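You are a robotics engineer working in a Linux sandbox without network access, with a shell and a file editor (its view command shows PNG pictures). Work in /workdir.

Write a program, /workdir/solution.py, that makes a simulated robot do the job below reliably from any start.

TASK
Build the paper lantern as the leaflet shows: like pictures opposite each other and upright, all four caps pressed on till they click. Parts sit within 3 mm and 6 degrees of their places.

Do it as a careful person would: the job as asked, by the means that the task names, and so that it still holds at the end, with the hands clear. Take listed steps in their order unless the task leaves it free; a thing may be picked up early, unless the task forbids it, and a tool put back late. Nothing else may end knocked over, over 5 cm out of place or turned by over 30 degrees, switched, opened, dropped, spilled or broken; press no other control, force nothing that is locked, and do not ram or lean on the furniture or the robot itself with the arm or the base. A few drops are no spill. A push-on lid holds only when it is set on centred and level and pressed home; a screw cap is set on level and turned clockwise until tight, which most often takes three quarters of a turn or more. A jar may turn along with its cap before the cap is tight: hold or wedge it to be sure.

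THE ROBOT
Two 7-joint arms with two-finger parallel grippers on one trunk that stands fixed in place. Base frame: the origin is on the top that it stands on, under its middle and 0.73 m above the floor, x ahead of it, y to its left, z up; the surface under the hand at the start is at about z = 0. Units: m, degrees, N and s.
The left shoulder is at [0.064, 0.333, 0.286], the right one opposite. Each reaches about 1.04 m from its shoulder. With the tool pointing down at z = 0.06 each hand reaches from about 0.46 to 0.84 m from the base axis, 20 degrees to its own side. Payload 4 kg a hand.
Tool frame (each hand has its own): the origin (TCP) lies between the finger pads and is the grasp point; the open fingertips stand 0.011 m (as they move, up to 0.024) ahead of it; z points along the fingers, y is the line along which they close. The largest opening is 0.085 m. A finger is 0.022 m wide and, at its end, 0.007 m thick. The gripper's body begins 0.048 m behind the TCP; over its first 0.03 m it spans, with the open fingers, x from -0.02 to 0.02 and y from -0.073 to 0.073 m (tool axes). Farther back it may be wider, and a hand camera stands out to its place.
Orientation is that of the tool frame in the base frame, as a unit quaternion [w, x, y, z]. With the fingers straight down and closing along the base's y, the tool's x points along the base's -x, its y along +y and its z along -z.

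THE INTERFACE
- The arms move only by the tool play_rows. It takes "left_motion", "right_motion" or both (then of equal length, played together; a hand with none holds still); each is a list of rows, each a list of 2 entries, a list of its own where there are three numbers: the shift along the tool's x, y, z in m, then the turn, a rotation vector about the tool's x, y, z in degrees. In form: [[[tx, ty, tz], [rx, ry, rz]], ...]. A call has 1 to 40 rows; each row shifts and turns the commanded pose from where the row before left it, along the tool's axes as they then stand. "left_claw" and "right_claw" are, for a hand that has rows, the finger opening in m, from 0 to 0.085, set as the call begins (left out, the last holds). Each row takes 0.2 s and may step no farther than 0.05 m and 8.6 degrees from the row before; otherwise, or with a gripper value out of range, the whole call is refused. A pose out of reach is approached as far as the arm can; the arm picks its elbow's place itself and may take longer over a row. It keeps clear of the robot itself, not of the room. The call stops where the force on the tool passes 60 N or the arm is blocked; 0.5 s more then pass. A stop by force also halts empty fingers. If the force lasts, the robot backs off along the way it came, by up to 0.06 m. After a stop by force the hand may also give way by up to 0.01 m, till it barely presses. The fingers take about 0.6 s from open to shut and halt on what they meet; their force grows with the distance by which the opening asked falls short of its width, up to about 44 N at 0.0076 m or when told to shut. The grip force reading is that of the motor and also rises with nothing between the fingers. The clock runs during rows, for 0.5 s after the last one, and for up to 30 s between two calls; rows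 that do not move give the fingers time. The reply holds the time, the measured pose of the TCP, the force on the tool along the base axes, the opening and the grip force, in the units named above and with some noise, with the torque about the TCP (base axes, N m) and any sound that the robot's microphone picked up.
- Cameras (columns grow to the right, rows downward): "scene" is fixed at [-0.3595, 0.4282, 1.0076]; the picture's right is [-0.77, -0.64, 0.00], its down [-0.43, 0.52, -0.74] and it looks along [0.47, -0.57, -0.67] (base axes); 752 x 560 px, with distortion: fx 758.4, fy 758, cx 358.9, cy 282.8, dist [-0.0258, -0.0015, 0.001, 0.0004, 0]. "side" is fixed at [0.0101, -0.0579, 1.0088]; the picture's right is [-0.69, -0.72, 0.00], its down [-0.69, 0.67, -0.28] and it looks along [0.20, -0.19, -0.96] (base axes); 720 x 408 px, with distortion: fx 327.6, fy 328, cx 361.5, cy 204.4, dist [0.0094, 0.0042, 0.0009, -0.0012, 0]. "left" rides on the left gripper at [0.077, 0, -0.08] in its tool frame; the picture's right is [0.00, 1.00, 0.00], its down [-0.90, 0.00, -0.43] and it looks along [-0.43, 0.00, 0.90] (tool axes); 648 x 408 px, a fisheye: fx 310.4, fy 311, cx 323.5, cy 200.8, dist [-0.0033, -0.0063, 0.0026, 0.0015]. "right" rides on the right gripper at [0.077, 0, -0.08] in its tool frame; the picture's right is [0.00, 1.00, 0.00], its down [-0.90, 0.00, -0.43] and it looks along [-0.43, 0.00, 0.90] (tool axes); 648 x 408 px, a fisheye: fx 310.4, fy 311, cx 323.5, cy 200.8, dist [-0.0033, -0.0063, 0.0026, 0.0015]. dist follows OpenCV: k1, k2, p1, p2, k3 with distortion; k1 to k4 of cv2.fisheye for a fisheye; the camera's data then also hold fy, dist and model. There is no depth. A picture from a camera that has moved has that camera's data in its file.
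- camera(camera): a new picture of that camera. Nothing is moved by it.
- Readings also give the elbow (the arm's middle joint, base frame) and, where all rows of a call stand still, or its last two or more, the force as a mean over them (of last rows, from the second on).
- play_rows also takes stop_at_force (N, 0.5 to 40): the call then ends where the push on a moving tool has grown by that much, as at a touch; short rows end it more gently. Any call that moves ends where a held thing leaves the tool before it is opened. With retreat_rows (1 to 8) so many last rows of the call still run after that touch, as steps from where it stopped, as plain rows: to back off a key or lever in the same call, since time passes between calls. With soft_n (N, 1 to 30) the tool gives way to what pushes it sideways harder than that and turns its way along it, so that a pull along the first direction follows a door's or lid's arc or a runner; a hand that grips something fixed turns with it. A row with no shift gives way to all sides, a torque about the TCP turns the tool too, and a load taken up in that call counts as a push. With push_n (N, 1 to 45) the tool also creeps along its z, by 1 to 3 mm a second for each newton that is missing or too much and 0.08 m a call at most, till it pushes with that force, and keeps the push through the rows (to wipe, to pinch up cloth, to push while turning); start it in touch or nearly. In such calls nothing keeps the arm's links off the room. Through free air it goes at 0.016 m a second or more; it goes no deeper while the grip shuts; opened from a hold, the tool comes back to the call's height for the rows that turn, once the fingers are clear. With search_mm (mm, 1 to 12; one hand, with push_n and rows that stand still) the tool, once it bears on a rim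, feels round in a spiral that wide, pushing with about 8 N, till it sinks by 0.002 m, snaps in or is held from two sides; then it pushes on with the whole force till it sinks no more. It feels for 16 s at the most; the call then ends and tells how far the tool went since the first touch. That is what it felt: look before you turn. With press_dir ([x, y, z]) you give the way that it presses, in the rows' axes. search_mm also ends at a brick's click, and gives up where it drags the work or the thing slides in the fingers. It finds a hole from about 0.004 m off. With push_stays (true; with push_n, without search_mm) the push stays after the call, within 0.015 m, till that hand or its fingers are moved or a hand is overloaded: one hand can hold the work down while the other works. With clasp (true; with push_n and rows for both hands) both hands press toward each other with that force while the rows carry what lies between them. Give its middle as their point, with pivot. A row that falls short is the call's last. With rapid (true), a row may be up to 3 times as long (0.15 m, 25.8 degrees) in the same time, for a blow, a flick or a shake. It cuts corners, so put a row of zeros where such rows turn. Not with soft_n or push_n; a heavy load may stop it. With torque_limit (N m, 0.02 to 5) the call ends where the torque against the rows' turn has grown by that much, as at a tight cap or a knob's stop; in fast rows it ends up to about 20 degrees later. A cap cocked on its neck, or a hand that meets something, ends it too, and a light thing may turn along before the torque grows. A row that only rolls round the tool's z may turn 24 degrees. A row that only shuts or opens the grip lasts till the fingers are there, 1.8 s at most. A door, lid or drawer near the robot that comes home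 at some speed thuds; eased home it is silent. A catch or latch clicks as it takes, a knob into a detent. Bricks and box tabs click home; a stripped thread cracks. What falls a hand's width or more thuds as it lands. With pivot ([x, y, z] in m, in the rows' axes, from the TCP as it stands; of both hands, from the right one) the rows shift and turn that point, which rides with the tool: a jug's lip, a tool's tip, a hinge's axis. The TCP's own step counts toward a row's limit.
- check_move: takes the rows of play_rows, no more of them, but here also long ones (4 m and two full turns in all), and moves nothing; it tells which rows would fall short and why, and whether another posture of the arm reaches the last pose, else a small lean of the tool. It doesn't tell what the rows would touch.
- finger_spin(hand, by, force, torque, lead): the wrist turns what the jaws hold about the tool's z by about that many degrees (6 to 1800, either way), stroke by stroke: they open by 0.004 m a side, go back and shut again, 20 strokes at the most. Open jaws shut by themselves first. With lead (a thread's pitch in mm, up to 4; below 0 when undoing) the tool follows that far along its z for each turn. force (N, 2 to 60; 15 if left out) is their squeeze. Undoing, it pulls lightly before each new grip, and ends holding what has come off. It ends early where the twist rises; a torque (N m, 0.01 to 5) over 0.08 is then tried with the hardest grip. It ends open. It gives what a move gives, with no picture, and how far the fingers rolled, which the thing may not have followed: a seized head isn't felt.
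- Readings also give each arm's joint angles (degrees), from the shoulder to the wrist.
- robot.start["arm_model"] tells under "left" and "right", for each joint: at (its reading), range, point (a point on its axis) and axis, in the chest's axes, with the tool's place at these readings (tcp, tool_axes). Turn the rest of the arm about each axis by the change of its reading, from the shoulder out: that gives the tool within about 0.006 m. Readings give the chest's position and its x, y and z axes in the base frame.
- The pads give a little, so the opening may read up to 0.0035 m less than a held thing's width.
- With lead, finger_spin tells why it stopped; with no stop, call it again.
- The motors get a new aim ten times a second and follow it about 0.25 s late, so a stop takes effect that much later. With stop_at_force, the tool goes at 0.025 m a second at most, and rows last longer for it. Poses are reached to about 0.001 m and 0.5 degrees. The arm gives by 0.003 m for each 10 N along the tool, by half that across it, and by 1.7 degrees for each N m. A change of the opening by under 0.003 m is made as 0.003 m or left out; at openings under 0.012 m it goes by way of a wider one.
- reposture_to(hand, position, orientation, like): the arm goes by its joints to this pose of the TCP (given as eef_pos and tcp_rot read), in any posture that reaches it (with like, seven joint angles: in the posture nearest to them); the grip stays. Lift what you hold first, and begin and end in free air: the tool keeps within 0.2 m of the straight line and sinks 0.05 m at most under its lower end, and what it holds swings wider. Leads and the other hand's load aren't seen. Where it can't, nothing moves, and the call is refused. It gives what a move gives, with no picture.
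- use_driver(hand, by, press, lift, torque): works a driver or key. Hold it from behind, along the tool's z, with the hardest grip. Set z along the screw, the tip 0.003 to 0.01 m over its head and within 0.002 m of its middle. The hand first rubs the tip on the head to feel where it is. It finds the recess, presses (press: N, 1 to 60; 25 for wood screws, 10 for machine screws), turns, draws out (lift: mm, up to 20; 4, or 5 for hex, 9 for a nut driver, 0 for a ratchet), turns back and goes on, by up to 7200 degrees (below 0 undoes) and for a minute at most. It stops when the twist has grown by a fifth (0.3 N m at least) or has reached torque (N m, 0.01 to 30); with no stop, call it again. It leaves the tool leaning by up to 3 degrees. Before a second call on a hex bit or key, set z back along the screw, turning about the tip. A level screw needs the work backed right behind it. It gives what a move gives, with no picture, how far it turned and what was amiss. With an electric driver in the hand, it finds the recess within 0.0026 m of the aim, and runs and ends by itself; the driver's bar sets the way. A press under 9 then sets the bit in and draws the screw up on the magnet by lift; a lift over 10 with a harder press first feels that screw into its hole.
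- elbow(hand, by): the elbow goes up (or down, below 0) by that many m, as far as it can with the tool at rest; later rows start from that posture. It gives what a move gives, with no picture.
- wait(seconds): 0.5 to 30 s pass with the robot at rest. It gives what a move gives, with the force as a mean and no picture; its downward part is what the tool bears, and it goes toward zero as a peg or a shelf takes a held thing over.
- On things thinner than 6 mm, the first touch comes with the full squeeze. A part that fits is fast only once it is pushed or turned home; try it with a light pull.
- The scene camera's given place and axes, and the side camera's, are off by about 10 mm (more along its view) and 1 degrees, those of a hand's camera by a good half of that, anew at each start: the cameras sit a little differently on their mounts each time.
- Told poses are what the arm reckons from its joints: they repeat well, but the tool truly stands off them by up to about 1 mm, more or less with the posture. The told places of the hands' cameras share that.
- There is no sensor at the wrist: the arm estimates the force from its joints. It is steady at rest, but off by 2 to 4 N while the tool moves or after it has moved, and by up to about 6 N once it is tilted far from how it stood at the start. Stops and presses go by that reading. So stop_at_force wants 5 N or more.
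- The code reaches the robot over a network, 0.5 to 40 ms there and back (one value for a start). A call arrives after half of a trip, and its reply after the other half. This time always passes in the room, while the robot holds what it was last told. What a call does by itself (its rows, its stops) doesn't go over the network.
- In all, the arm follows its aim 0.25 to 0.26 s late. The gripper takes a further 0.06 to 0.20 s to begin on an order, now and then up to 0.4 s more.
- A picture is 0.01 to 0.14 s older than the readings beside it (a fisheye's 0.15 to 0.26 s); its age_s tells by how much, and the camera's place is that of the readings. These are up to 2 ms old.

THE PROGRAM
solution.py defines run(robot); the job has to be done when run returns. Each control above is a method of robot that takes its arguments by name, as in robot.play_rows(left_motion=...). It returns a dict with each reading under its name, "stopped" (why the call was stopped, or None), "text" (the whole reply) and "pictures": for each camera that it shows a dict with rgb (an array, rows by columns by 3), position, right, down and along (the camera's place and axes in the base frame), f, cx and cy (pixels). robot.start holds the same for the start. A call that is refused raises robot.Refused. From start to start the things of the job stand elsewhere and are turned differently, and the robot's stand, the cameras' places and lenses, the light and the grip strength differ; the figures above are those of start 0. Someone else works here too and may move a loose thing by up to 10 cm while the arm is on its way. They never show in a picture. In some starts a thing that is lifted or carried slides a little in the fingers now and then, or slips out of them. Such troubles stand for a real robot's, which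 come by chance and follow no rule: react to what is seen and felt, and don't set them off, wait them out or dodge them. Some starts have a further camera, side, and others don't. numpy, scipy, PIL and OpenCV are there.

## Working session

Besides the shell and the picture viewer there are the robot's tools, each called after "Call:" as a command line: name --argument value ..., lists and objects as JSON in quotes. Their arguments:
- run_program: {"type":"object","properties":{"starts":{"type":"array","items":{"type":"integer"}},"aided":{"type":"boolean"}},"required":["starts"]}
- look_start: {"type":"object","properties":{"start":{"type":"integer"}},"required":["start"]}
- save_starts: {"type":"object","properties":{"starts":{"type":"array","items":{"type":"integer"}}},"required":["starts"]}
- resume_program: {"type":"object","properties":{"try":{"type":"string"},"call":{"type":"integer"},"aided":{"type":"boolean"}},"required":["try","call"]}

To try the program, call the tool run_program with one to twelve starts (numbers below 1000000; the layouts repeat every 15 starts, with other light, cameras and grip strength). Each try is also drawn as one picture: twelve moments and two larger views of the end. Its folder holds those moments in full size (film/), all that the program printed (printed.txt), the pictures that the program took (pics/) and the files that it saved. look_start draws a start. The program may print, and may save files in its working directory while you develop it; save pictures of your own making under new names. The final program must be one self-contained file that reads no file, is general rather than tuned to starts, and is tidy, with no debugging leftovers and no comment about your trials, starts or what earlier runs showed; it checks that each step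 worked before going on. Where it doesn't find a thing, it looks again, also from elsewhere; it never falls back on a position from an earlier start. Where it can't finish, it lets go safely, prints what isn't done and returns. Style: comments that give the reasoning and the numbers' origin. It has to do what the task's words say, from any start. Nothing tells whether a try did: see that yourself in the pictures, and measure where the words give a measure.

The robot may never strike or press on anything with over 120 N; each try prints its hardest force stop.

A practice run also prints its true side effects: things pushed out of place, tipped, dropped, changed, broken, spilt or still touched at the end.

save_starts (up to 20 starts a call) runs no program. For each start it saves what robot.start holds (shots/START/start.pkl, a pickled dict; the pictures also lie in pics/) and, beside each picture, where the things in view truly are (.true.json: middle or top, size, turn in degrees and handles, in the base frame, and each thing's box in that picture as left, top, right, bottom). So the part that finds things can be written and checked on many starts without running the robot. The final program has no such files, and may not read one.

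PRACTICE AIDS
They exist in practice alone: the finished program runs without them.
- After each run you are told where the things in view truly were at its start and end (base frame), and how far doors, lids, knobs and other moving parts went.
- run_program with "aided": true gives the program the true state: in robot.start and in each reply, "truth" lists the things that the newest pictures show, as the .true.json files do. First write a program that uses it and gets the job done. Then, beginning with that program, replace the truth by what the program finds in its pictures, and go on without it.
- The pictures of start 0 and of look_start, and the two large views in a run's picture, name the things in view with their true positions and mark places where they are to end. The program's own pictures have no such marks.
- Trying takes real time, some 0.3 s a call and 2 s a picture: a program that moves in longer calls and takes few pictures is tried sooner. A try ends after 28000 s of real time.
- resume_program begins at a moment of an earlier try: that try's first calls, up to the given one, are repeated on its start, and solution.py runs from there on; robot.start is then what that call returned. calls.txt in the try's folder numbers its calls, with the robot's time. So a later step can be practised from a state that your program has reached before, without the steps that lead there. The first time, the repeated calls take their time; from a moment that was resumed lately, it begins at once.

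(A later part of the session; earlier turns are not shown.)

```bash
cd /workdir && cat src/40_plans.py src/50_hands.py
```

```text
# -------------------------------------------------------------------------------- choosing a grip

class Handling:
    """How one kind of part is held and put in."""

    def __init__(self, width, spots, others, yaws, standoff, sag, push, twins, rests):
        self.width = width          # between the pads
        self.spots = spots          # where the middle of the pads' last 22 mm may lie
        self.others = others        # more such spots, best first, for a part that has strayed
        self.yaws = yaws            # directions in which the fingers may close on it
        self.standoff = standoff    # the hand looks from so far behind the grip, clear of the part
        self.sag = sag              # so far it can slide down in the fingers and still be held
        self.hover = sag + 0.010    # it is lifted so far over what held it, and waits so far over its seat
        self.push = push            # the force that tells that it goes no farther into its seat
        self.twins = [turn('z', yaw) for yaw in twins]      # turns that leave it the same
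        self.rests = rests          # attitudes in which it may be set down on the table


def on_axis(*heights):
    return [shift(z=height) for height in heights]


def on_bars(*offsets):
    return [turn('z', yaw) @ shift(x, 0.061, 0.006) for x in offsets for yaw in QUARTERS]


ROUND = range(0, 360, 30)
STANDING, LYING = np.eye(4), turn('x', 90)
DROPPED = shift(z=0.009)    # leaning fingers may reach below a cap, which is then let go from up to this high
HANDLING = {
    'candle': Handling(0.040, on_axis(0.034), on_axis(0.044, 0.022), ROUND,
                       0.075, 0.018, 8, ROUND, [STANDING, LYING]),
    'post': Handling(0.020, on_axis(0.123), on_axis(0.085, 0.105, 0.065, 0.136, 0.045, 0.026), QUARTERS,
                     0.080, 0.028, 12, [0], [LYING]),
    'panel': Handling(0.005, [shift(x, 0, 0.110) for x in (0, -0.015, 0.015)],
                      [shift(x, 0, z) for z in (0.114, 0.08) for x in (-0.036, 0.036)], (0, 180),
                      0.075, 0.028, 12, (0, 180), []),
    'crown': Handling(0.030, on_bars(0, -0.012, 0.012), on_bars(-0.026, 0.026), (0, 180),
                      0.075, 0.008, 12, QUARTERS, [STANDING]),
    'cap': Handling(0.022, on_axis(0.008), [], ROUND, 0.055, 0.008, 8, ROUND, [DROPPED, DROPPED @ LYING]),
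}
STEEPEST = 70       # a hand that leans more sees too little of the seat, and its wrist comes near the table


def twins_of(part):
    """Turns that leave a part the same; a round one may have any yaw."""
    return turn('z', np.arange(0, 360, 2)) if part.solids[0].round else HANDLING[part.kind].twins


def opening_for(thing):
    """A part that has fallen often lies close to something, so the fingers go down closer to it."""
    return HANDLING[thing.kind].width + (0.009 if thing.strayed else 0.022)


def grips(thing):
    """Tool poses in the thing's frame that grip it as it lies, and how awkward each is.

    The hand may lean about the line that the fingers close along; that keeps the pads flat on the
    part and brings places near the arm's foot or far from it within reach.
    """
    handling, found, costs = HANDLING[thing.kind], [], []
    pad = fingertips(handling.width) - 0.011
    corners = [(x, y, pad + 0.011) for x in (-0.011, 0.011) for y in (-handling.width / 2, handling.width / 2)]
    spots, yaws = [(spot, 0, 0) for spot in handling.spots], handling.yaws
    if thing.strayed:       # it may lie in a tight place, so it gets more choice
        spots += [(spot, 0, 10 + 3 * rank) for rank, spot in enumerate(handling.others)]
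        if thing.solids[0].round:
            spots, yaws = spots + [(handling.spots[0], aside, 15) for aside in (-0.005, 0.005)], range(0, 360, 10)
    rest = shift(z=-thing.lowest) @ thing.pose if thing.kind == 'cap' else thing.laid_flat(thing.pose)
    for (spot, aside, cost), yaw, lean in itertools.product(spots, yaws, range(-180, 180, 15)):
        tool = rest @ spot @ turn('z', yaw) @ DOWN @ turn('y', lean) @ shift(aside, 0, -pad)
        rise = max(0, 0.002 - carry(tool, corners)[:, 2].min())         # fingertips stay off what it rests on
        grip = inverse(rest) @ shift(z=rise) @ tool
        tool = thing.pose @ grip
        if lean_of(tool) < STEEPEST and abs(tool[2, 1]) < 0.85 and rise < 0.0125:
            found.append(grip)
            costs.append(cost + lean_of(tool) + 600 * abs((inverse(spot) @ shift())[0, 3]))
    return np.array(found).reshape(-1, 4, 4), np.array(costs)


def held_balls(thing, grip):
    """A held thing, also as it would hang had it slid, as balls of no size in the tool frame.

    grip is the tool's pose in the thing's frame.
    """
    skin = thing.skin()
    points = carry(inverse(grip), np.vstack([skin, skin[skin[:, 2] < 0.015] - (0, 0, HANDLING[thing.kind].sag)]))
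    return np.c_[points, np.zeros(len(points))]


def way_in(tool, handling, rise):
    """The straight moves at a grip or a release: backed off, there, and risen with the part."""
    return np.stack([tool @ shift(z=-handling.standoff), tool @ shift(z=-handling.standoff / 2), tool,
                     shift(z=rise / 2) @ tool, shift(z=rise) @ tool], -3)


def lift_height(thing):
    """How far a thing has to go straight up to come free of what it stands in."""
    return HANDLING[thing.kind].hover + (0.01 if thing.seat is None else thing.seat.entry)


class Move:
    """One way to bring a thing to a seat: grip is the tool's pose in the thing's frame, twin the
    turn by which the thing ends up in its seat."""

    def __init__(self, hand, thing, grip, seat, twin, cost):
        self.hand, self.thing, self.grip, self.seat, self.twin, self.cost = hand, thing, grip, seat, twin, cost

    @property
    def goal(self):
        return self.seat.pose @ self.twin

    @property
    def landing(self):
        """Where the thing comes to rest when it is let go."""
        return self.goal if self.seat.host else self.thing.laid_flat(self.goal)

    def path(self):
        """The free path of the tool from over the thing to over its seat, or None."""
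        room, handling = self.hand.room([self.thing], planning=True), HANDLING[self.thing.kind]
        ends = [shift(z=lift_height(self.thing)) @ self.thing.pose,
                shift(z=self.seat.entry + handling.hover) @ self.goal]
        balls = np.vstack([hand_balls(handling.width), held_balls(self.thing, self.grip)])
        return room.route(*room.arm.solve(np.array(ends) @ self.grip), balls, self.thing)


def usable_grips(hand, room, thing):
    """The grips that a hand can take, their costs and their joint angles. room must not hold the thing."""
    handling = HANDLING[thing.kind]
    if hand.held is thing:
        return hand.grip[None], np.zeros(1), room.arm.solve(way_in(hand.tool[None], handling, 0)[:, 2:])
    balls = hand_balls(opening_for(thing))
    held, costs = grips(thing)
    picks = way_in(thing.pose @ held, handling, lift_height(thing))
    itself = gaps_to([thing], carry(picks[:, :3], balls[:, :3]), balls[:, 3]).min((1, 2)) > 0.001
    good = itself & room.allows(picks, balls, 0.001).all(1)
    return held[good], costs[good], room.arm.solve(picks[good])


def moves_to(hand, room, thing, usable, seat):
    """The moves by which one hand may bring a thing to a seat, best first.

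    Both ends are tested here, the path between them is not.
    """
    handling, arm = HANDLING[thing.kind], room.arm
    held, costs, picks = usable
    tools = (seat.pose @ np.array(handling.twins))[:, None] @ held
    ends = way_in(tools, handling, seat.entry + handling.hover)
    q = arm.solve(ends)
    slack = np.minimum(arm.slack(q).min(-1), arm.slack(picks).min(-1)) * (lean_of(tools) < STEEPEST)
    travel = np.abs(q[..., -1, :] - picks[:, -1]) @ (0.03, 0, 0, 0, 0.05, 0, 0.04)
    costs = costs + lean_of(tools) + travel + 1.5 * np.maximum(0, 12 - slack)
    order = [np.unravel_index(i, costs.shape) for i in np.argsort(costs, axis=None) if slack.flat[i] > 0]
    balls = hand_balls(handling.width + 0.014)
    for first in range(0, len(order), 20):
        batch = order[first:first + 20]
        for at, clear in zip(batch, room.allows(np.array([ends[at] for at in batch]), balls, 0.001).all(1)):
            if clear and not hand.avoids(tools[at]) and not hand.avoids(thing.pose @ held[at[1]]):
                yield Move(hand, thing, held[at[1]], seat, handling.twins[at[0]], costs[at])


def offers_for(hands, thing, seats):
    """For each seat, the moves by which any hand may bring a thing there, best first."""
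    able = [hand for hand in hands if hand.held is thing] or hands
    rooms = [hand.room([thing], planning=True) for hand in able]
    usable = [usable_grips(hand, room, thing) for hand, room in zip(able, rooms)]
    for seat in seats:
        moves = [moves_to(hand, room, thing, held, seat) for hand, room, held in zip(able, rooms, usable)]
        yield heapq.merge(*moves, key=lambda move: move.cost)


def roundabout(legs):
    """How much longer a path is than one straight up and straight across."""
    places = place_of(np.vstack(legs))
    across = places[-1] - places[0]
    return length(np.diff(places, axis=0)).sum() - length(across[:2]) - abs(across[2])


def best_move(hands, things, seats, patience=12):
    """The move to make next, when any of the things may go to any of the seats; or None.

    All things are paired with seats at once, so that the last ones are still within one arm's
    reach. The hardest pair goes first, while there is most room round the seats. A long way round
    counts against a move, as a part is at risk for as long as it is carried.
    """
    offers = {(row, column): moves for row, thing in enumerate(things)
              for column, moves in enumerate(offers_for(hands, thing, seats))}
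    pools, free = {pair: list(itertools.islice(moves, 1)) for pair, moves in offers.items()}, []
    for _ in range(patience):
        best = {pair: min(pool, key=lambda move: move.cost) for pair, pool in pools.items() if pool}
        costs = np.full((len(things), len(seats)), 1000.0)
        for pair, move in best.items():
            costs[pair] = move.cost
        pairs = [pair for pair in zip(*linear_sum_assignment(costs ** 2)) if pair in best]
        if not pairs:
            break
        pair = max(pairs, key=lambda pair: costs[pair])
        move = best[pair]
        if move in free:
            return move
        if (legs := move.path()) is None:
            pools[pair].remove(move)
        else:
            free.append(move)
            move.cost += 200 * max(0, roundabout(legs) - 0.1)
        pools[pair] += itertools.islice(offers[pair], 1)
    return min(free, key=lambda move: move.cost, default=None)
# ----------------------------------------------------------------------------------------- moving

STILL = [[0, 0, 0], [0, 0, 0]]
FULLY_OPEN = 0.085
CAMERA = (0.077, 0, -0.08)      # in the tool frame


def spaced(poses, pace, twist=8.0):
    """Poses along a path, evenly spaced at no more than pace and twist, without its start."""
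    steps = np.array([step_between(a, b) for a, b in zip(poses, poses[1:])])
    effort = np.maximum(length(steps[:, :3]) / pace, np.degrees(length(steps[:, 3:])) / twist) + 1e-9
    marks = np.r_[0, np.cumsum(effort)]
    at = np.interp(np.linspace(0, marks[-1], int(marks[-1]) + 2)[1:], marks, np.arange(len(marks)))
    whole = np.minimum(at.astype(int), len(steps) - 1)
    return [poses[i] @ nudge(steps[i] * share) for i, share in zip(whole, at - whole)]


def rows_through(poses):
    steps = [step_between(a, b) for a, b in zip(poses, poses[1:])]
    return [[step[:3].tolist(), np.degrees(step[3:]).tolist()] for step in steps]


class Hand:
    """One arm with its gripper and camera."""

    def __init__(self, cell, side):
        self.cell, self.side = cell, side
        self.arm = Arm(cell.robot.start['arm_model'][side], np.array(cell.robot.start['chest position']))
        self.outward = np.sign(self.arm.foot[1])
        self.mount, self.doubt = np.eye(4), 0.008       # the camera's error, and what may be left of it
        self.held = self.grip = None                    # the thing in the fingers, the tool's pose in its frame
        self.gripped = None                             # the opening at which the fingers shut on it
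        self.barred = []                                # tool poses that the arm has failed to take

    def reading(self, name):
        return self.cell.readings[f'{self.side}_{name}']

    @property
    def tool(self):
        pose = shift(*self.reading('eef_pos'))
        pose[:3, :3] = Rotation.from_quat(np.roll(self.reading('tcp_rot'), -1)).as_matrix()
        return pose

    @property
    def joints(self):
        return np.array(self.reading('joint angles')) * self.arm.signs

    @property
    def other(self):
        return next(hand for hand in self.cell.hands if hand is not self)

    def avoids(self, tool):
        return any(near(tool, barred, 0.008, 12) for barred in self.barred)

    def raised(self, swing, roll=0.0):
        """A posture with the fingers 0.45 m up, well over the leaflet, the tallest thing."""
        return np.array([swing, 5, 0, 75, 0, 100, roll], float)

    @property
    def parked(self):
        return self.raised(75 * self.outward)

    def room(self, without=(), planning=False):
        """This arm's surroundings; for planning ahead, the other arm counts as parked."""
        things = [thing for thing in self.cell.things if thing is not self.held and thing not in without]
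        other = self.other.parked if planning else self.other.joints
        return Room(self.arm, things + self.cell.fences + self.cell.border, self.other.arm, other)

    def tool_balls(self, opening=None):
        """The hand with what it holds, its fingers both as they stand and at another opening."""
        balls = [hand_balls(gap) for gap in (self.reading('opening'), opening) if gap is not None]
        return np.vstack(balls + ([] if self.held is None else [held_balls(self.held, self.grip)]))

    def balls(self):
        """The whole arm as it stands."""
        own = hand_balls(self.reading('opening'))
        points, radii = self.arm.balls(self.joints, own)
        points[:len(own)] = carry(self.tool, own[:, :3])
        column = np.c_[np.linspace(self.arm.foot, self.arm.shoulder, 9), np.full(9, 0.048)]
        return np.vstack([np.c_[points, radii], column])

    def look(self):
        picture = self.cell.robot.camera(camera=self.side)['pictures'][self.side]
        mast = [np.c_[np.linspace(a, b, 30), np.full(30, radius)] for a, b, radius in Room.MAST]
        return View(picture, self, np.vstack([self.balls(), self.other.balls(), *mast]))

    # -------------------------------------------------------------------------------- rows

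    def command(self, control, **arguments):
        """Makes a call that moves this hand and tells whether it was stopped. A held thing has to be there still."""
        stopped = self.cell.call(control, **arguments)['stopped'] or ''
        if self.held is not None:
            self.held.pose = self.tool @ inverse(self.grip)
            if 'left the tool' in stopped or not self.holds(self.held):
                thing, self.held = self.held, None
                self.cell.lose(thing)
                raise Trouble(f'the {thing.kind} slipped out of the {self.side} hand')
        return bool(stopped)

    def play(self, rows, opening=None, **guards):
        """Plays rows and tells whether they were stopped."""
        claw = {} if opening is None else {f'{self.side}_claw': float(np.clip(opening, 0, FULLY_OPEN))}
        return any(self.command('play_rows', **{f'{self.side}_motion': rows[first:first + 40]}, **claw, **guards)
                   for first in range(0, len(rows), 40))

    def holds(self, thing):
        """The pads give by up to 3.5 mm, and the motor must be pressing."""
        width = HANDLING[thing.kind].width
        return max(0.0008, width - 0.005) < self.reading('opening') < width + 0.004 and self.reading('grasp_force') > 6

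    def set_fingers(self, opening):
        self.play([STILL] * 2, opening)

    def grasp(self, thing, grip):
        """Shuts the fingers on a thing, which then sits midway between them."""
        self.play([STILL] * 4, 0)
        if not self.holds(thing):
            raise Trouble(f'the fingers did not get hold of the {thing.kind}')
        self.held, self.grip, self.gripped, thing.seat = thing, grip, self.reading('opening'), None

    def straight(self, target, pace=0.03):
        if self.play(rows_through([self.tool, *spaced([self.tool, target], pace)])):
            raise Trouble(f'the {self.side} hand was stopped: {self.cell.readings["stopped"]}')

    def settle(self, target):
        """Goes to a pose close by, and takes out what the joints' friction leaves over."""
        for _ in range(4):
            if not near(self.tool, target, 0.00035, 0.25):
                self.straight(target, 0.015)
        if not near(self.tool, target, 0.002, 1.5):
            raise OutOfReach(f'the {self.side} hand does not come to its place')

    def feel(self, target, force):
        """Goes toward a pose slowly, and tells whether it was stopped by a touch."""
        return self.play(rows_through([self.tool, *spaced([self.tool, target], 0.005)]), stop_at_force=force)

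    def creep(self, target, force):
        """Goes down in steps of 1.5 mm, and tells whether it met something.

        The force is read at rest, where it is good to 1 N, so this feels a far lighter touch.
        """
        forces = []
        for row in rows_through([self.tool, *spaced([self.tool, target], 0.0015)]):
            self.play([row, STILL, STILL])
            forces.append(self.reading('contact_force')[2])
            if forces[-1] - np.median(forces) > force:
                return True
        return False

    def can_follow(self, poses):
        """Asks the robot whether it can take the tool through these poses from where it is."""
        poses = [self.tool, *poses]
        reply = self.cell.robot.check_move(**{f'{self.side}_motion': rows_through(poses)})
        return 'every row is in reach' in reply['text']

    # -------------------------------------------------------------------------------- paths

    def posture(self):
        """The elbow-up posture for the tool's present pose, its roll counted as the wrist stands."""
        q = self.arm.solve(self.tool)
        q[6] = self.joints[6] + wrap(q[6] - self.joints[6])
        return q

    def travel(self, target, opening=None):
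        """Takes the tool to a pose along a free path; the fingers open or shut on the way."""
        legs = self.room().route(self.posture(), self.arm.solve(target), self.tool_balls(opening), self.held)
        if legs is None or self.avoids(target):
            raise OutOfReach(f'no free path for the {self.side} hand')
        legs[0][0], legs[-1][-1] = self.tool, target
        if not self.can_follow(thinned(np.vstack(legs))):
            raise OutOfReach(f'the {self.side} arm cannot follow its path')
        # The motors lag, so the tool rests for a row between legs rather than cut the corner.
        pace = 0.045 if self.held is None else 0.03
        rows = [row for leg in legs for row in rows_through([leg[0], *spaced(leg, pace)]) + [STILL]]
        if self.play(rows, opening) or not near(self.tool, target, 0.012, 6):
            self.barred.append(target)
            self.cell.doubted = place_of(self.tool)
            raise Trouble(f'the {self.side} hand did not arrive: {self.cell.readings["stopped"]}')

    def reposture(self, q):
        """Goes by the joints to a raised posture; this undoes the drift of the elbow in rows.

        The tool may leave the straight line by 0.2 m only, so a long swing is made in parts.
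        """
        self.rise()
        start = self.raised(*self.posture()[[0, 6]])
        for stop in np.linspace(start, q, int(abs(q[0] - start[0]) // 75) + 2)[1:]:
            tool = self.arm.chain(stop)[2]
            self.command('reposture_to', hand=self.side, position=place_of(tool).tolist(),
                         orientation=np.roll(Rotation.from_matrix(tool[:3, :3]).as_quat(), 1).tolist(),
                         like=(stop * self.arm.signs).tolist())

    def rise(self):
        """Takes the hand up to where it may move by its joints, as that can sink by 0.05 m."""
        if carry(self.tool, self.tool_balls()[:, :3])[:, 2].min() > 0.33 and lean_of(self.tool) < 35:
            return
        q = self.posture()
        for swing, roll in itertools.product((0, -25, 25), (q[6], 0.7 * q[6])):
            try:
                return self.travel(self.arm.chain(self.raised(np.clip(q[0] + swing, -150, 150), roll))[2])
            except OutOfReach:
                continue
        self.straight(shift(z=max(0.03, 0.37 - self.tool[2, 3])) @ self.tool)

    def park(self):
        if np.abs(self.joints - self.parked).max() > 10:
            try:
                self.reposture(self.parked)
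            except OutOfReach:
                self.travel(self.arm.chain(self.parked)[2])

    def go(self, target, opening=None):
        """Takes the tool to a pose, by way of a fresh posture if the present one does not serve."""
        self.other.park()
        if self.held is not None or abs(self.joints[2]) < 45:
            try:
                return self.travel(target, opening)
            except OutOfReach:
                pass
        q = self.arm.solve(target)
        self.reposture(self.raised(np.clip(q[0] * self.outward, -70, 150) * self.outward, q[6]))
        self.travel(target, opening)

    def aim_at(self, target, distance, opening, slant=0.0, bearing=0.0, roll=None):
        """Aims the fingers at a point and tells whether the hand got there. They point straight down
        as nearly as the arm can, or else the camera looks from slant degrees toward bearing.
        """
        grid = np.array([(s, b, r, d) for s in (0, 12, 24, 36, 48) for b in (ROUND if s else [0])
                         for r in ROUND for d in (distance, 1.4 * distance)], float)
        back = np.tile(np.eye(4), (len(grid), 1, 1))
        back[:, 2, 3] = -grid[:, 3]
        poses = shift(*target) @ turn('z', grid[:, 1]) @ turn('y', grid[:, 0]) @ turn('z', grid[:, 2]) @ DOWN @ back
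        q = self.arm.solve(poses)
        wished = (turn('z', bearing) @ turn('y', slant))[:3, 2]
        sight = unit(carry(poses, [CAMERA if slant else (0, 0, 0)])[:, 0] - target)
        costs = np.degrees(np.arccos(np.clip(sight @ wished, -1, 1))) + 0.15 * grid[:, 0] + 12 * (grid[:, 3] > distance)
        costs += 0.03 * np.abs(q[:, 6] - self.joints[6]) if roll is None else 0.4 * np.abs(q[:, 6] - roll)
        costs += np.maximum(0, 10 - self.arm.slack(q))
        poses = poses[np.argsort(costs)]
        for pose in poses[self.room(planning=True).allows(poses, self.tool_balls(opening), 0.02)][:6]:
            try:
                self.go(pose, opening)
                return True
            except OutOfReach:
                continue
        return False

    def view_of(self, target, distance, slant=0.0, bearing=0.0, roll=None):
        """A picture of a point, or None."""
        if self.aim_at(target, distance, FULLY_OPEN if self.held is None else None, slant, bearing, roll):
            return self.steady_look()
        return None

    def steady_look(self):
        """A picture is up to 0.26 s older than its pose, so the arm first comes to rest."""
        self.play([STILL])
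        return self.look()


def thinned(poses, count=30):
    """No more than count poses of a path, its end among them."""
    return list(poses[np.unique(np.linspace(0, len(poses) - 1, count + 1).round().astype(int))[1:]])
```

```bash
cd /workdir && cat src/60_cell.py
```

```text
# ------------------------------------------------------------------------------- knowing the table

def modelled(kind, pose=np.eye(4)):
    """A thing at a pose; a rack comes with its four parts."""
    thing = Thing(kind, pose)
    return [thing] + [Thing(part, seat.pose, seat) for part, seats in thing.seats.items() for seat in seats
                      if kind != 'base']


def border_of(table):
    """The space beyond the table's edges, up to the height of a railing. A hand may overhang an edge by 0.05 m."""
    reach = table.solids[0].half[:2] + 0.05
    return Thing('border', table.pose, solids=[block((1, 3, 0.2), (reach[n % 2] + 0.5, 0, 0), 'table', turn('z', yaw))
                                               for n, yaw in enumerate(QUARTERS)])


def stands_in(part, seat):
    """Whether a part sits right in a seat. A cap stands up to 3 mm proud until it is pressed."""
    proud = shift(z=np.clip(part.place[2] - seat.pose[2, 3], 0, 0.003) * (part.kind == 'cap'))
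    return any(near(proud @ seat.pose @ twin, part.pose, 0.003, 5) for twin in twins_of(part))


def groove_signs(views, post, things):
    """For the post's faces toward +x, +y, -x and -y: how much darker the middle is, and how well seen."""
    sums, weights = np.zeros(4), np.zeros(4)
    heights = np.linspace(0.06, SHOULDER - 0.006, 14)
    for view, (number, yaw) in itertools.product(views, enumerate(QUARTERS)):
        face = post.pose @ turn('z', yaw)
        toward = carry(inverse(face), [view.eye])[0]
        facing = toward[0] / np.hypot(*toward[:2])
        points = carry(face, [(0.01, y, z) for z in heights for y in (-0.0066, 0, 0.0066)])
        seen = view.sees(points, things).reshape(-1, 3).all(1)
        if facing > 0.4 and toward[0] > 0.035 and seen.sum() > 2:
            light = np.log(sample(view.image, view.pixels(points).reshape(-1, 3, 2)).mean(-1)[seen])
            weight = facing ** 2 * seen.sum() * toward[0] / length(toward - (0, 0, 0.1)) ** 2
            sums[number] += weight * np.median(light[:, ::2].min(1) - light[:, 1])
            weights[number] += weight
    return sums / np.maximum(weights, 1e-9), weights


def picture_on(views, panel, things):
    """Which picture a panel shows, or None if too little of it is in sight."""
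    paper = np.array([(x, 0, z) for x in np.linspace(-0.036, 0.036, 13) for z in np.linspace(0.03, 0.115, 15)])
    counts = {'toadstool': 0.0, 'fir': 0.0}
    for view in views:
        toward = unit(carry(inverse(panel.pose), [view.eye])[0] - (0, 0, 0.07))
        points = carry(panel.pose, paper + (0, 0.0025 * np.sign(toward[1]), 0))
        pixels = view.pixels(points[view.sees(points, things)])[None]
        if abs(toward[1]) > 0.15 and pixels.size:
            for name in counts:
                counts[name] += sample(view.colour(name), pixels).sum()
    best = max(counts, key=counts.get)
    return best if counts[best] > 6 and counts[best] > 0.8 * sum(counts.values()) else None


class Cell:
    """The robot and what it knows of the table."""

    def __init__(self, robot):
        self.robot, self.readings = robot, robot.start
        self.hands = [Hand(self, side) for side in ('left', 'right')]
        self.things = []
        self.lost = []          # groups of things that are not where they were
        self.fences = []        # round lost hosts, which are in the way still
        self.doubted = None     # a place that has to be looked at before going on
        self.table = None
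        self.border = []        # round the table: what stands beyond it is not known
        self.spots = []         # places of the table that were seen bare
        self.clicks = 0         # how many have been heard

    def call(self, control, **arguments):
        try:
            self.readings = getattr(self.robot, control)(**arguments)
        except self.robot.Refused as refusal:
            raise OutOfReach(f'{control} was refused: {refusal}') from None
        self.clicks += any(line.startswith('heard') and ('snap' in line or 'click' in line)
                           for line in self.readings['text'].splitlines())
        return self.readings

    def all(self, kind):
        return [thing for thing in self.things if thing.kind == kind]

    @property
    def base(self):
        return self.all('base')[0]

    def family(self, host):
        """A thing and the parts that stand in it."""
        return [host] + [thing for thing in self.things if thing.host is host]

    def lose(self, thing):
        """Takes a thing, with what stands in it, out of the model until it is found again."""
        group, thing.seat, thing.strayed = self.family(thing), None, True
        self.things = [other for other in self.things if other not in group]
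        self.lost.append(group)
        if thing.seats:         # it may have been moved by 0.1 m
            top = max(carry(member.pose, member.skin())[:, 2].max() for member in group)
            drum = lathe([(thing.radius + 0.1, 0), (thing.radius + 0.1, top)], (0, 0, 0), 'table')
            self.fences.append(Thing('fence', thing.pose, solids=[drum]))

    def seat_of(self, part):
        """The seat that a part stands in; where it stands askew, one that only tells how far to lift it."""
        for seat in (seat for host in self.things for seat in host.seats.get(part.kind, ())):
            x, y, z = part.place - place_of(seat.pose)
            if np.hypot(x, y) < 0.008 and -0.005 < z < seat.entry and part.pose[2, 2] > 0.9:
                if stands_in(part, seat):
                    return seat
                return Seat(seat.host, inverse(seat.host.pose) @ part.pose, seat.entry)
        return None

    def has_room(self, thing):
        """Whether a thing can be where it is thought to be: in a seat, or for the most part outside of all others."""
        inside = [solid.holds(carry(inverse(other.pose) @ thing.pose, thing.core()))
                  for other, solid in pieces_of(self.things) if other is not thing]
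        return not inside or np.any(inside, 0).mean() < 0.2 or self.seat_of(thing) is not None

    def stands_out(self, views, group):
        """Whether a find has room and an outline of its own; else it may be a piece of something of its colour."""
        things = [thing for thing in self.things if thing not in group] + group
        return self.has_room(group[0]) and sum(len(outline(view, group, things)[0]) for view in views) > 4 * FEW

    def spare_seats(self, part):
        """Where a part can be set down outside the lantern: in its rack, or on the table."""
        others, handling = [thing for thing in self.things if thing is not part], HANDLING[part.kind]
        for rack in self.all(part.kind + ' rack'):
            for seat in rack.seats[part.kind]:
                if all(length(thing.place - place_of(seat.pose)) > 0.01 for thing in self.things):
                    yield from (Seat(rack, seat.local @ turn('z', yaw), seat.entry)
                                for yaw in (QUARTERS if part.kind == 'post' else [0]))
        for rest in handling.rests:
            rest = max(rest @ turn('z', QUARTERS), key=lambda pose: pose[2, :3] @ part.pose[2, :3])
            rest = shift(z=rest[2, 3]) @ part.laid_flat(rest)
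            rest[:2, 3] -= carry(rest, part.core()).mean(0)[:2]
            skin, taken = carry(rest, part.skin(0.03)), []
            for spot in self.spots:
                if len(taken) < 8 and all(length(spot - other) > 0.1 for other in taken):
                    poses = [on_table(*spot, yaw) for yaw in (range(0, 360, 45) if rest[2, 2] < 0.5 else [0])]
                    poses = [pose for pose in poses if gaps_to(others, carry(pose, skin), 0, table=False).min() > 0.03]
                    taken += [spot] * bool(poses)
                    yield from (Seat(None, pose @ rest, 0.004) for pose in poses)

    def look_round(self, place, distance, bearings, slant=40):
        """Pictures of a place from several sides, by the free hand that has it best within reach."""
        hands = sorted(self.hands, key=lambda hand: abs(length((place - hand.arm.foot)[:2]) - 0.42)
                       + (hand.held is not None))
        views = (next(filter(None, (hand.view_of(place, distance, slant, bearing) for hand in hands)), None)
                 for bearing in bearings)
        return list(filter(None, views))

    # ------------------------------------------------------------------------------ first look

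    def sweep(self, radius, swings):
        """Overhead pictures round the foot of each arm; the long side of a picture lies outward."""
        views = []
        for hand in self.hands:
            for swing in swings:
                try:
                    hand.go(shift(*hand.arm.foot) @ turn('z', swing * hand.outward) @ shift(radius, 0, 0.43)
                            @ turn('z', 90) @ DOWN @ turn('y', 20), FULLY_OPEN if hand.held is None else None)
                except OutOfReach:
                    continue
                views.append(hand.steady_look())
        return [view for view in views if view.useful]

    def search(self, kind, count, views, rough=False):
        """Adds up to count things of a kind to the model: the likeliest whose outlines are there.

        In a rough search the cameras are too far off for outlines, so colour alone counts.
        """
        found, cell = [], 0.012 if kind == 'leaflet' or rough else 0.006 if kind in PERIODS else 0.004
        for pose, score in Map(views, self.things, (0.3, 0), 0.9, cell).candidates(modelled(kind), 2 * count + 1):
            group = modelled(kind, pose)
            if rough:
                found.append((score * filling(views, group, self.things + group)[0], group))
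            elif score > 0.5:
                agrees = best_fit(views, group, self.things + group, [(pose, FLAT, 10)])
                if agrees > (0.25 if kind == 'leaflet' else 0.4) and self.stands_out(views, group):
                    found.append((score ** 2 * agrees, group))
        for _, group in sorted(found, key=lambda entry: -entry[0]):
            if count and all(length(group[0].place - thing.place) > 0.018 for thing in self.all(kind)):
                self.things += group
                count -= 1

    def large_things(self):
        return [Guess(self.family(thing)) for thing in self.things if thing.kind in PERIODS]

    def level_cameras(self, views):
        """A first calibration: the pictures of the large things have to agree with each other."""
        for kind in PERIODS:
            self.search(kind, 1, views, rough=True)
        for reach in (24, 12):
            fit(views, self.large_things(), self.things, reach, self.hands)
        self.things = []

    def survey(self):
        """Finds everything. Large things come first: they calibrate the cameras for the small ones."""
        for hand in self.hands:
            hand.rise()
        for hand in sorted(self.hands, key=lambda hand: -hand.tool[1, 3] * hand.outward):
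            hand.park()
        views = []
        for sweep in SWEEPS:
            views += self.sweep(*sweep)
            if self.hands[0].doubt > 0.005:
                self.things = []
                self.level_cameras(views)
            for kind in PERIODS:
                if not self.all(kind):
                    self.search(kind, 1, views)
            if self.all('base'):
                if self.hands[0].doubt > 0.005:
                    self.calibrate(views)
                for kind in KIT:
                    if len(self.all(kind)) < KIT[kind]:
                        self.search(kind, KIT[kind] - len(self.all(kind)), views)
            missing = [kind for kind, count in KIT.items() if len(self.all(kind)) < count]
            if not missing:
                self.table = Map(views, self.things, (0.3, 0), 1.1, 0.01).table()
                self.border = [border_of(self.table)]
                self.spots = Map(views, [], (0.4, 0), 0.6, 0.02).bare_spots()
                return
        raise Stuck('not found: ' + ', '.join(missing))

    def calibrate(self, overview):
        """Finds how the cameras really sit on the hands.

        Rolling the wrist swings a mount's error round while the things stay put, which tells the
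        two apart; two distances tell a shift of the camera from a tilt.
        """
        fit(overview, self.large_things(), self.things, 10, self.hands)
        flat = [Guess([thing]) for thing in self.all('base') + self.all('crown')]
        for hand in self.hands[::-1]:
            target = self.base.place + (0, 0, BASE_TOP)
            views = [hand.view_of(target, distance, roll=roll) for distance, roll in
                     ((0.27, 130), (0.13, 135), (0.13, 45), (0.13, -45), (0.13, -135), (0.27, -50))]
            overview += filter(None, views)
            for reach in (12, 5):
                fit([view for view in overview if view.hand is hand], flat, self.things, reach, [hand])
            hand.doubt = 0.003
        fit(overview, self.large_things(), self.things, 8)

    def inspect(self, kind):
        """Looks at a rack from its sides until all of its parts are known."""
        rack, views = self.all(kind + ' rack')[0], []
        for side in (45, 225, 135, 315, 0, 180) if kind == 'post' else (90, 270, 60, 240, 120, 300):
            views += self.look_round(rack.place + (0, 0, 0.11), 0.14, [yaw_of(rack.pose) + side], 45)
            if not self.verify(views, rack):
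                self.review(rack.place)
                views = []
            if len(views) > 1:
                fit(views, [Guess([rack])] + [Guess([part], PLAY[kind], part.pose) for part in self.all(kind)],
                    self.things)
                unread = [part for part in self.all(kind) if not self.read(views, part)]
                pictures = [part.picture for part in self.all(kind) if part not in unread]
                if kind == 'panel' and len(unread) == 1 and len(set(pictures)) == 2:
                    unread.pop().picture = min(pictures, key=pictures.count)        # there are two of each
                if not unread:
                    return
        raise Stuck(f'could not tell the {kind}s apart')

    def read(self, views, part):
        """Reads which way round a post stands, or what a panel shows. Tells whether that is certain."""
        if part.kind == 'post':
            signs, weights = groove_signs(views, part, self.things)
            votes = np.clip(signs / GROOVE_DARK - 1, -1, 1) * weights / (weights + 5)
            scores = votes + np.roll(votes, -1)
            certain = np.diff(np.sort(scores))[-1] > 0.5
            part.pose = part.pose @ turn('z', 90 * scores.argmax() * certain)
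            return certain
        if part.kind == 'panel':
            picture = picture_on(views, part, self.things)
            part.picture = picture or part.picture
            return picture is not None
        return True

    # ----------------------------------------------------------------------------- second looks

    def verify(self, views, thing):
        """Corrects a thing by pictures, and tells whether it is still there; if not, it is lost.

        What the pictures show too little of is left as it is. A dark part on the dark crown or base
        has little outline to agree with.
        """
        group, before = self.family(thing), thing.pose
        if filling(views, group, self.things)[1] < SPECK:
            return True
        if thing.host is None:
            there = best_fit(views, group, self.things, [(before, STEADY, 5), (before, FLAT, 12)]) > 0.4
        else:
            ways = [(before, SNUG if thing.host.kind == 'base' else PLAY[thing.kind], 4), (before, ASKEW, 10)]
            there = best_fit(views, group, self.things, ways, before, bonus=0.2) > (0.5 if thing.tone == 'pale' else 0.3)
            if thing.kind == 'post' and not thing.built_in:
                self.read(views, thing)
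            thing.seat = self.seat_of(thing)
            if thing.seat in self.base.seats[thing.kind]:
                thing.pose = min(thing.seat.pose @ twins_of(thing), key=lambda pose: apart(pose, thing.pose)[1])
        if not there:
            self.lose(thing)
        return there

    def review(self, place):
        """Looks again at the loose things round a place, and finds those that are lost.

        What is built in counts as loose until panels hold the posts and hide the candle.
        """
        views = self.look_round(place * (1, 1, 0) + (0, 0, 0.05), 0.22, (180, 60, 300))
        walled = any(panel.built_in for panel in self.all('panel'))
        loose = [thing for thing in self.things if (thing.kind in HANDLING or thing.seats)
                 and not (thing.built_in and walled) and all(thing is not hand.held for hand in self.hands)
                 and length((thing.place - place)[:2]) < 0.25]
        for thing in sorted(loose, key=lambda thing: thing.host is not None):
            if thing in self.things:
                self.verify(views, thing)
        for group in sorted(self.lost, key=lambda group: -group[0].radius):
            if not self.find(group, views):
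                raise Stuck(f'a {group[0].kind} is nowhere to be seen')
            self.lost.remove(group)
        self.fences, self.doubted = [], None

    def find(self, group, views):
        """Looks for a lost thing, round its last place first and then all over; tells whether it was found.

        Only when a clear find cannot be had will a poorer one do.
        """
        thing, last = group[0], group[0].pose
        for sweep, least in zip((None, *SWEEPS), (0.6, 0.6, 0.52, 0.45)):
            views = views + self.sweep(*sweep) if sweep else views
            masked = [other for other in self.things
                      if other.tone == thing.tone or other.kind == 'leaflet' or thing.seats]
            area = Map(views, masked, *(((0.3, 0), 0.9, 0.006) if sweep else (place_of(last), 0.3, 0.004)), self.table)
            if thing.seats:
                move_group(group, on_table(0, 0, yaw_of(last) - PERIODS[thing.kind] / 2))
                poses = [pose @ thing.pose for pose, _ in area.candidates(group, 3)]
            else:
                poses = self.seats_under(thing, last) + area.landings(thing, self.things, 0.06 if sweep else 0.22)
                if thing.kind == 'cap' and not sweep:
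                    poses.append(self.on_crown(views, thing))
            self.things += group
            found = False
            try:
                tried = [(self.try_at(views, group, pose), thing.pose) for pose in poses]
                for score, pose in sorted(tried, key=lambda pair: -pair[0]):
                    move_group(group, pose)
                    if found := score > 0.25 and self.has_room(thing) and self.confirm(group, least):
                        return True
            finally:
                if not found:
                    self.things = [other for other in self.things if other not in group]
                    move_group(group, last)
        return False

    def seats_under(self, part, last):
        """The poses in which a part would stand had it dropped straight into a seat."""
        return [min((seat.pose @ turn('z', yaw) for yaw in QUARTERS), key=lambda pose: apart(pose, last)[1])
                for host in self.things for seat in host.seats.get(part.kind, ())
                if length((seat.pose - last)[:2, 3]) < 0.015 and all(other.seat is not seat for other in self.things)]

    def on_crown(self, views, cap):
        """The likeliest pose of a cap had it fallen onto the crown, where its colour does not give it away."""
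        poses = self.all('crown')[0].pose @ on_bars(*np.arange(-0.06, 0.06, 0.01)) @ shift(z=CROWN_THICK / 2)
        ways = [(pose, FLAT, 6) for pose in poses
                if all(length(place_of(pose) - other.place) > 0.025 for other in self.all('cap'))]
        best_fit(views, [cap], self.things + [cap], ways, bonus=0)
        return cap.pose

    def try_at(self, views, group, pose):
        """Fits a thing near a pose, in each attitude that it could be mistaken in, and gives its agreement.

        It lies flat on the table or, a cap, on the crown, unless something props it or it rocks on its dome.
        """
        thing, others, results = group[0], [other for other in self.things if other not in group], []
        middle = shift(*place_of(thing.solids[0].frame))
        about = shift(*place_of(pose @ middle)) if thing.kind == 'cap' else pose @ middle
        ground = (CROWN_SEAT + CROWN_THICK) * (thing.kind == 'cap' and pose[2, 3] > CROWN_SEAT)
        for start in about @ np.array(ATTITUDES.get(thing.kind, [np.eye(4)])) @ inverse(middle):
            flat = shift(z=ground) @ thing.laid_flat(start)
            results.append((best_fit(views, group, self.things, [(flat, FLAT, 12)]), thing.pose))
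            if not thing.seats and results[-1][0] < 0.8:
                score = best_fit(views, group, self.things, [(start, FREE, 12)])
                propped = gaps_to(others, carry(thing.pose, thing.skin(0.008)), 0, table=False).min() < 0.004
                rocks = thing.kind == 'cap' and thing.pose[2, 2] < -0.25 and thing.lowest < ground + 0.002
                if thing.lowest > -0.002 and (propped or rocks):
                    results.append((score - 0.05, thing.pose))
        score, pose = max(results, key=lambda result: result[0])
        move_group(group, pose)
        return score

    def confirm(self, group, least):
        """Takes close pictures of a thing that seems to be found, and tells whether it is that thing."""
        thing = group[0]
        across = np.degrees(np.arctan2(thing.pose[1, 2], thing.pose[0, 2])) + 90
        distance = 0.28 if thing.seats else 0.11 if thing.kind == 'cap' else 0.15
        views = self.look_round(thing.middle, distance, across + np.array(QUARTERS))
        if self.try_at(views, group, thing.pose) < least or not self.stands_out(views, group):
            return False
        for bearing in (45, 225, 135, 315):
            if not self.read(views, thing):
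                views += self.look_round(thing.middle, 0.12, [across + bearing], 55)
        thing.seat = self.seat_of(thing)
        return True


END_FOR_END = [np.eye(4), turn('x', 180)]
ATTITUDES = {'post': END_FOR_END, 'candle': END_FOR_END,        # a cap is nearly a ball to the cameras
             'cap': END_FOR_END + [turn('z', yaw + tilt) @ turn('x', tilt)
                                   for tilt, step in ((90, 45), (118, 45), (150, 90)) for yaw in range(0, 360, step)]}
KIT = {'leaflet': 1, 'panel rack': 1, 'post rack': 1, 'base': 1, 'crown': 1, 'candle': 1, 'cap': 4}
SWEEPS = [(0.36, (-62, -20, 25, 70)), (0.5, (-40, 0, 45, 90)), (0.27, (-70, -35, 5, 50, 110))]     # radius, swings
SNUG = (0.0007, 0.0007, 0.0003, 0.5, 0.5, 0.7)      # the play of a part in the lantern
ASKEW = (0.002, 0.002, 0.006, 3, 3, 3)      # a part that did not go home
GROOVE_DARK = 0.4       # about half of what a groove is darker than the wood beside it, as a logarithm
PLAY = {'post': (0.001, 0.001, 0, 0.7, 0.7, 2), 'panel': (0.002, 0.001, 0, 2, 0, 0.7)}      # in their racks
```

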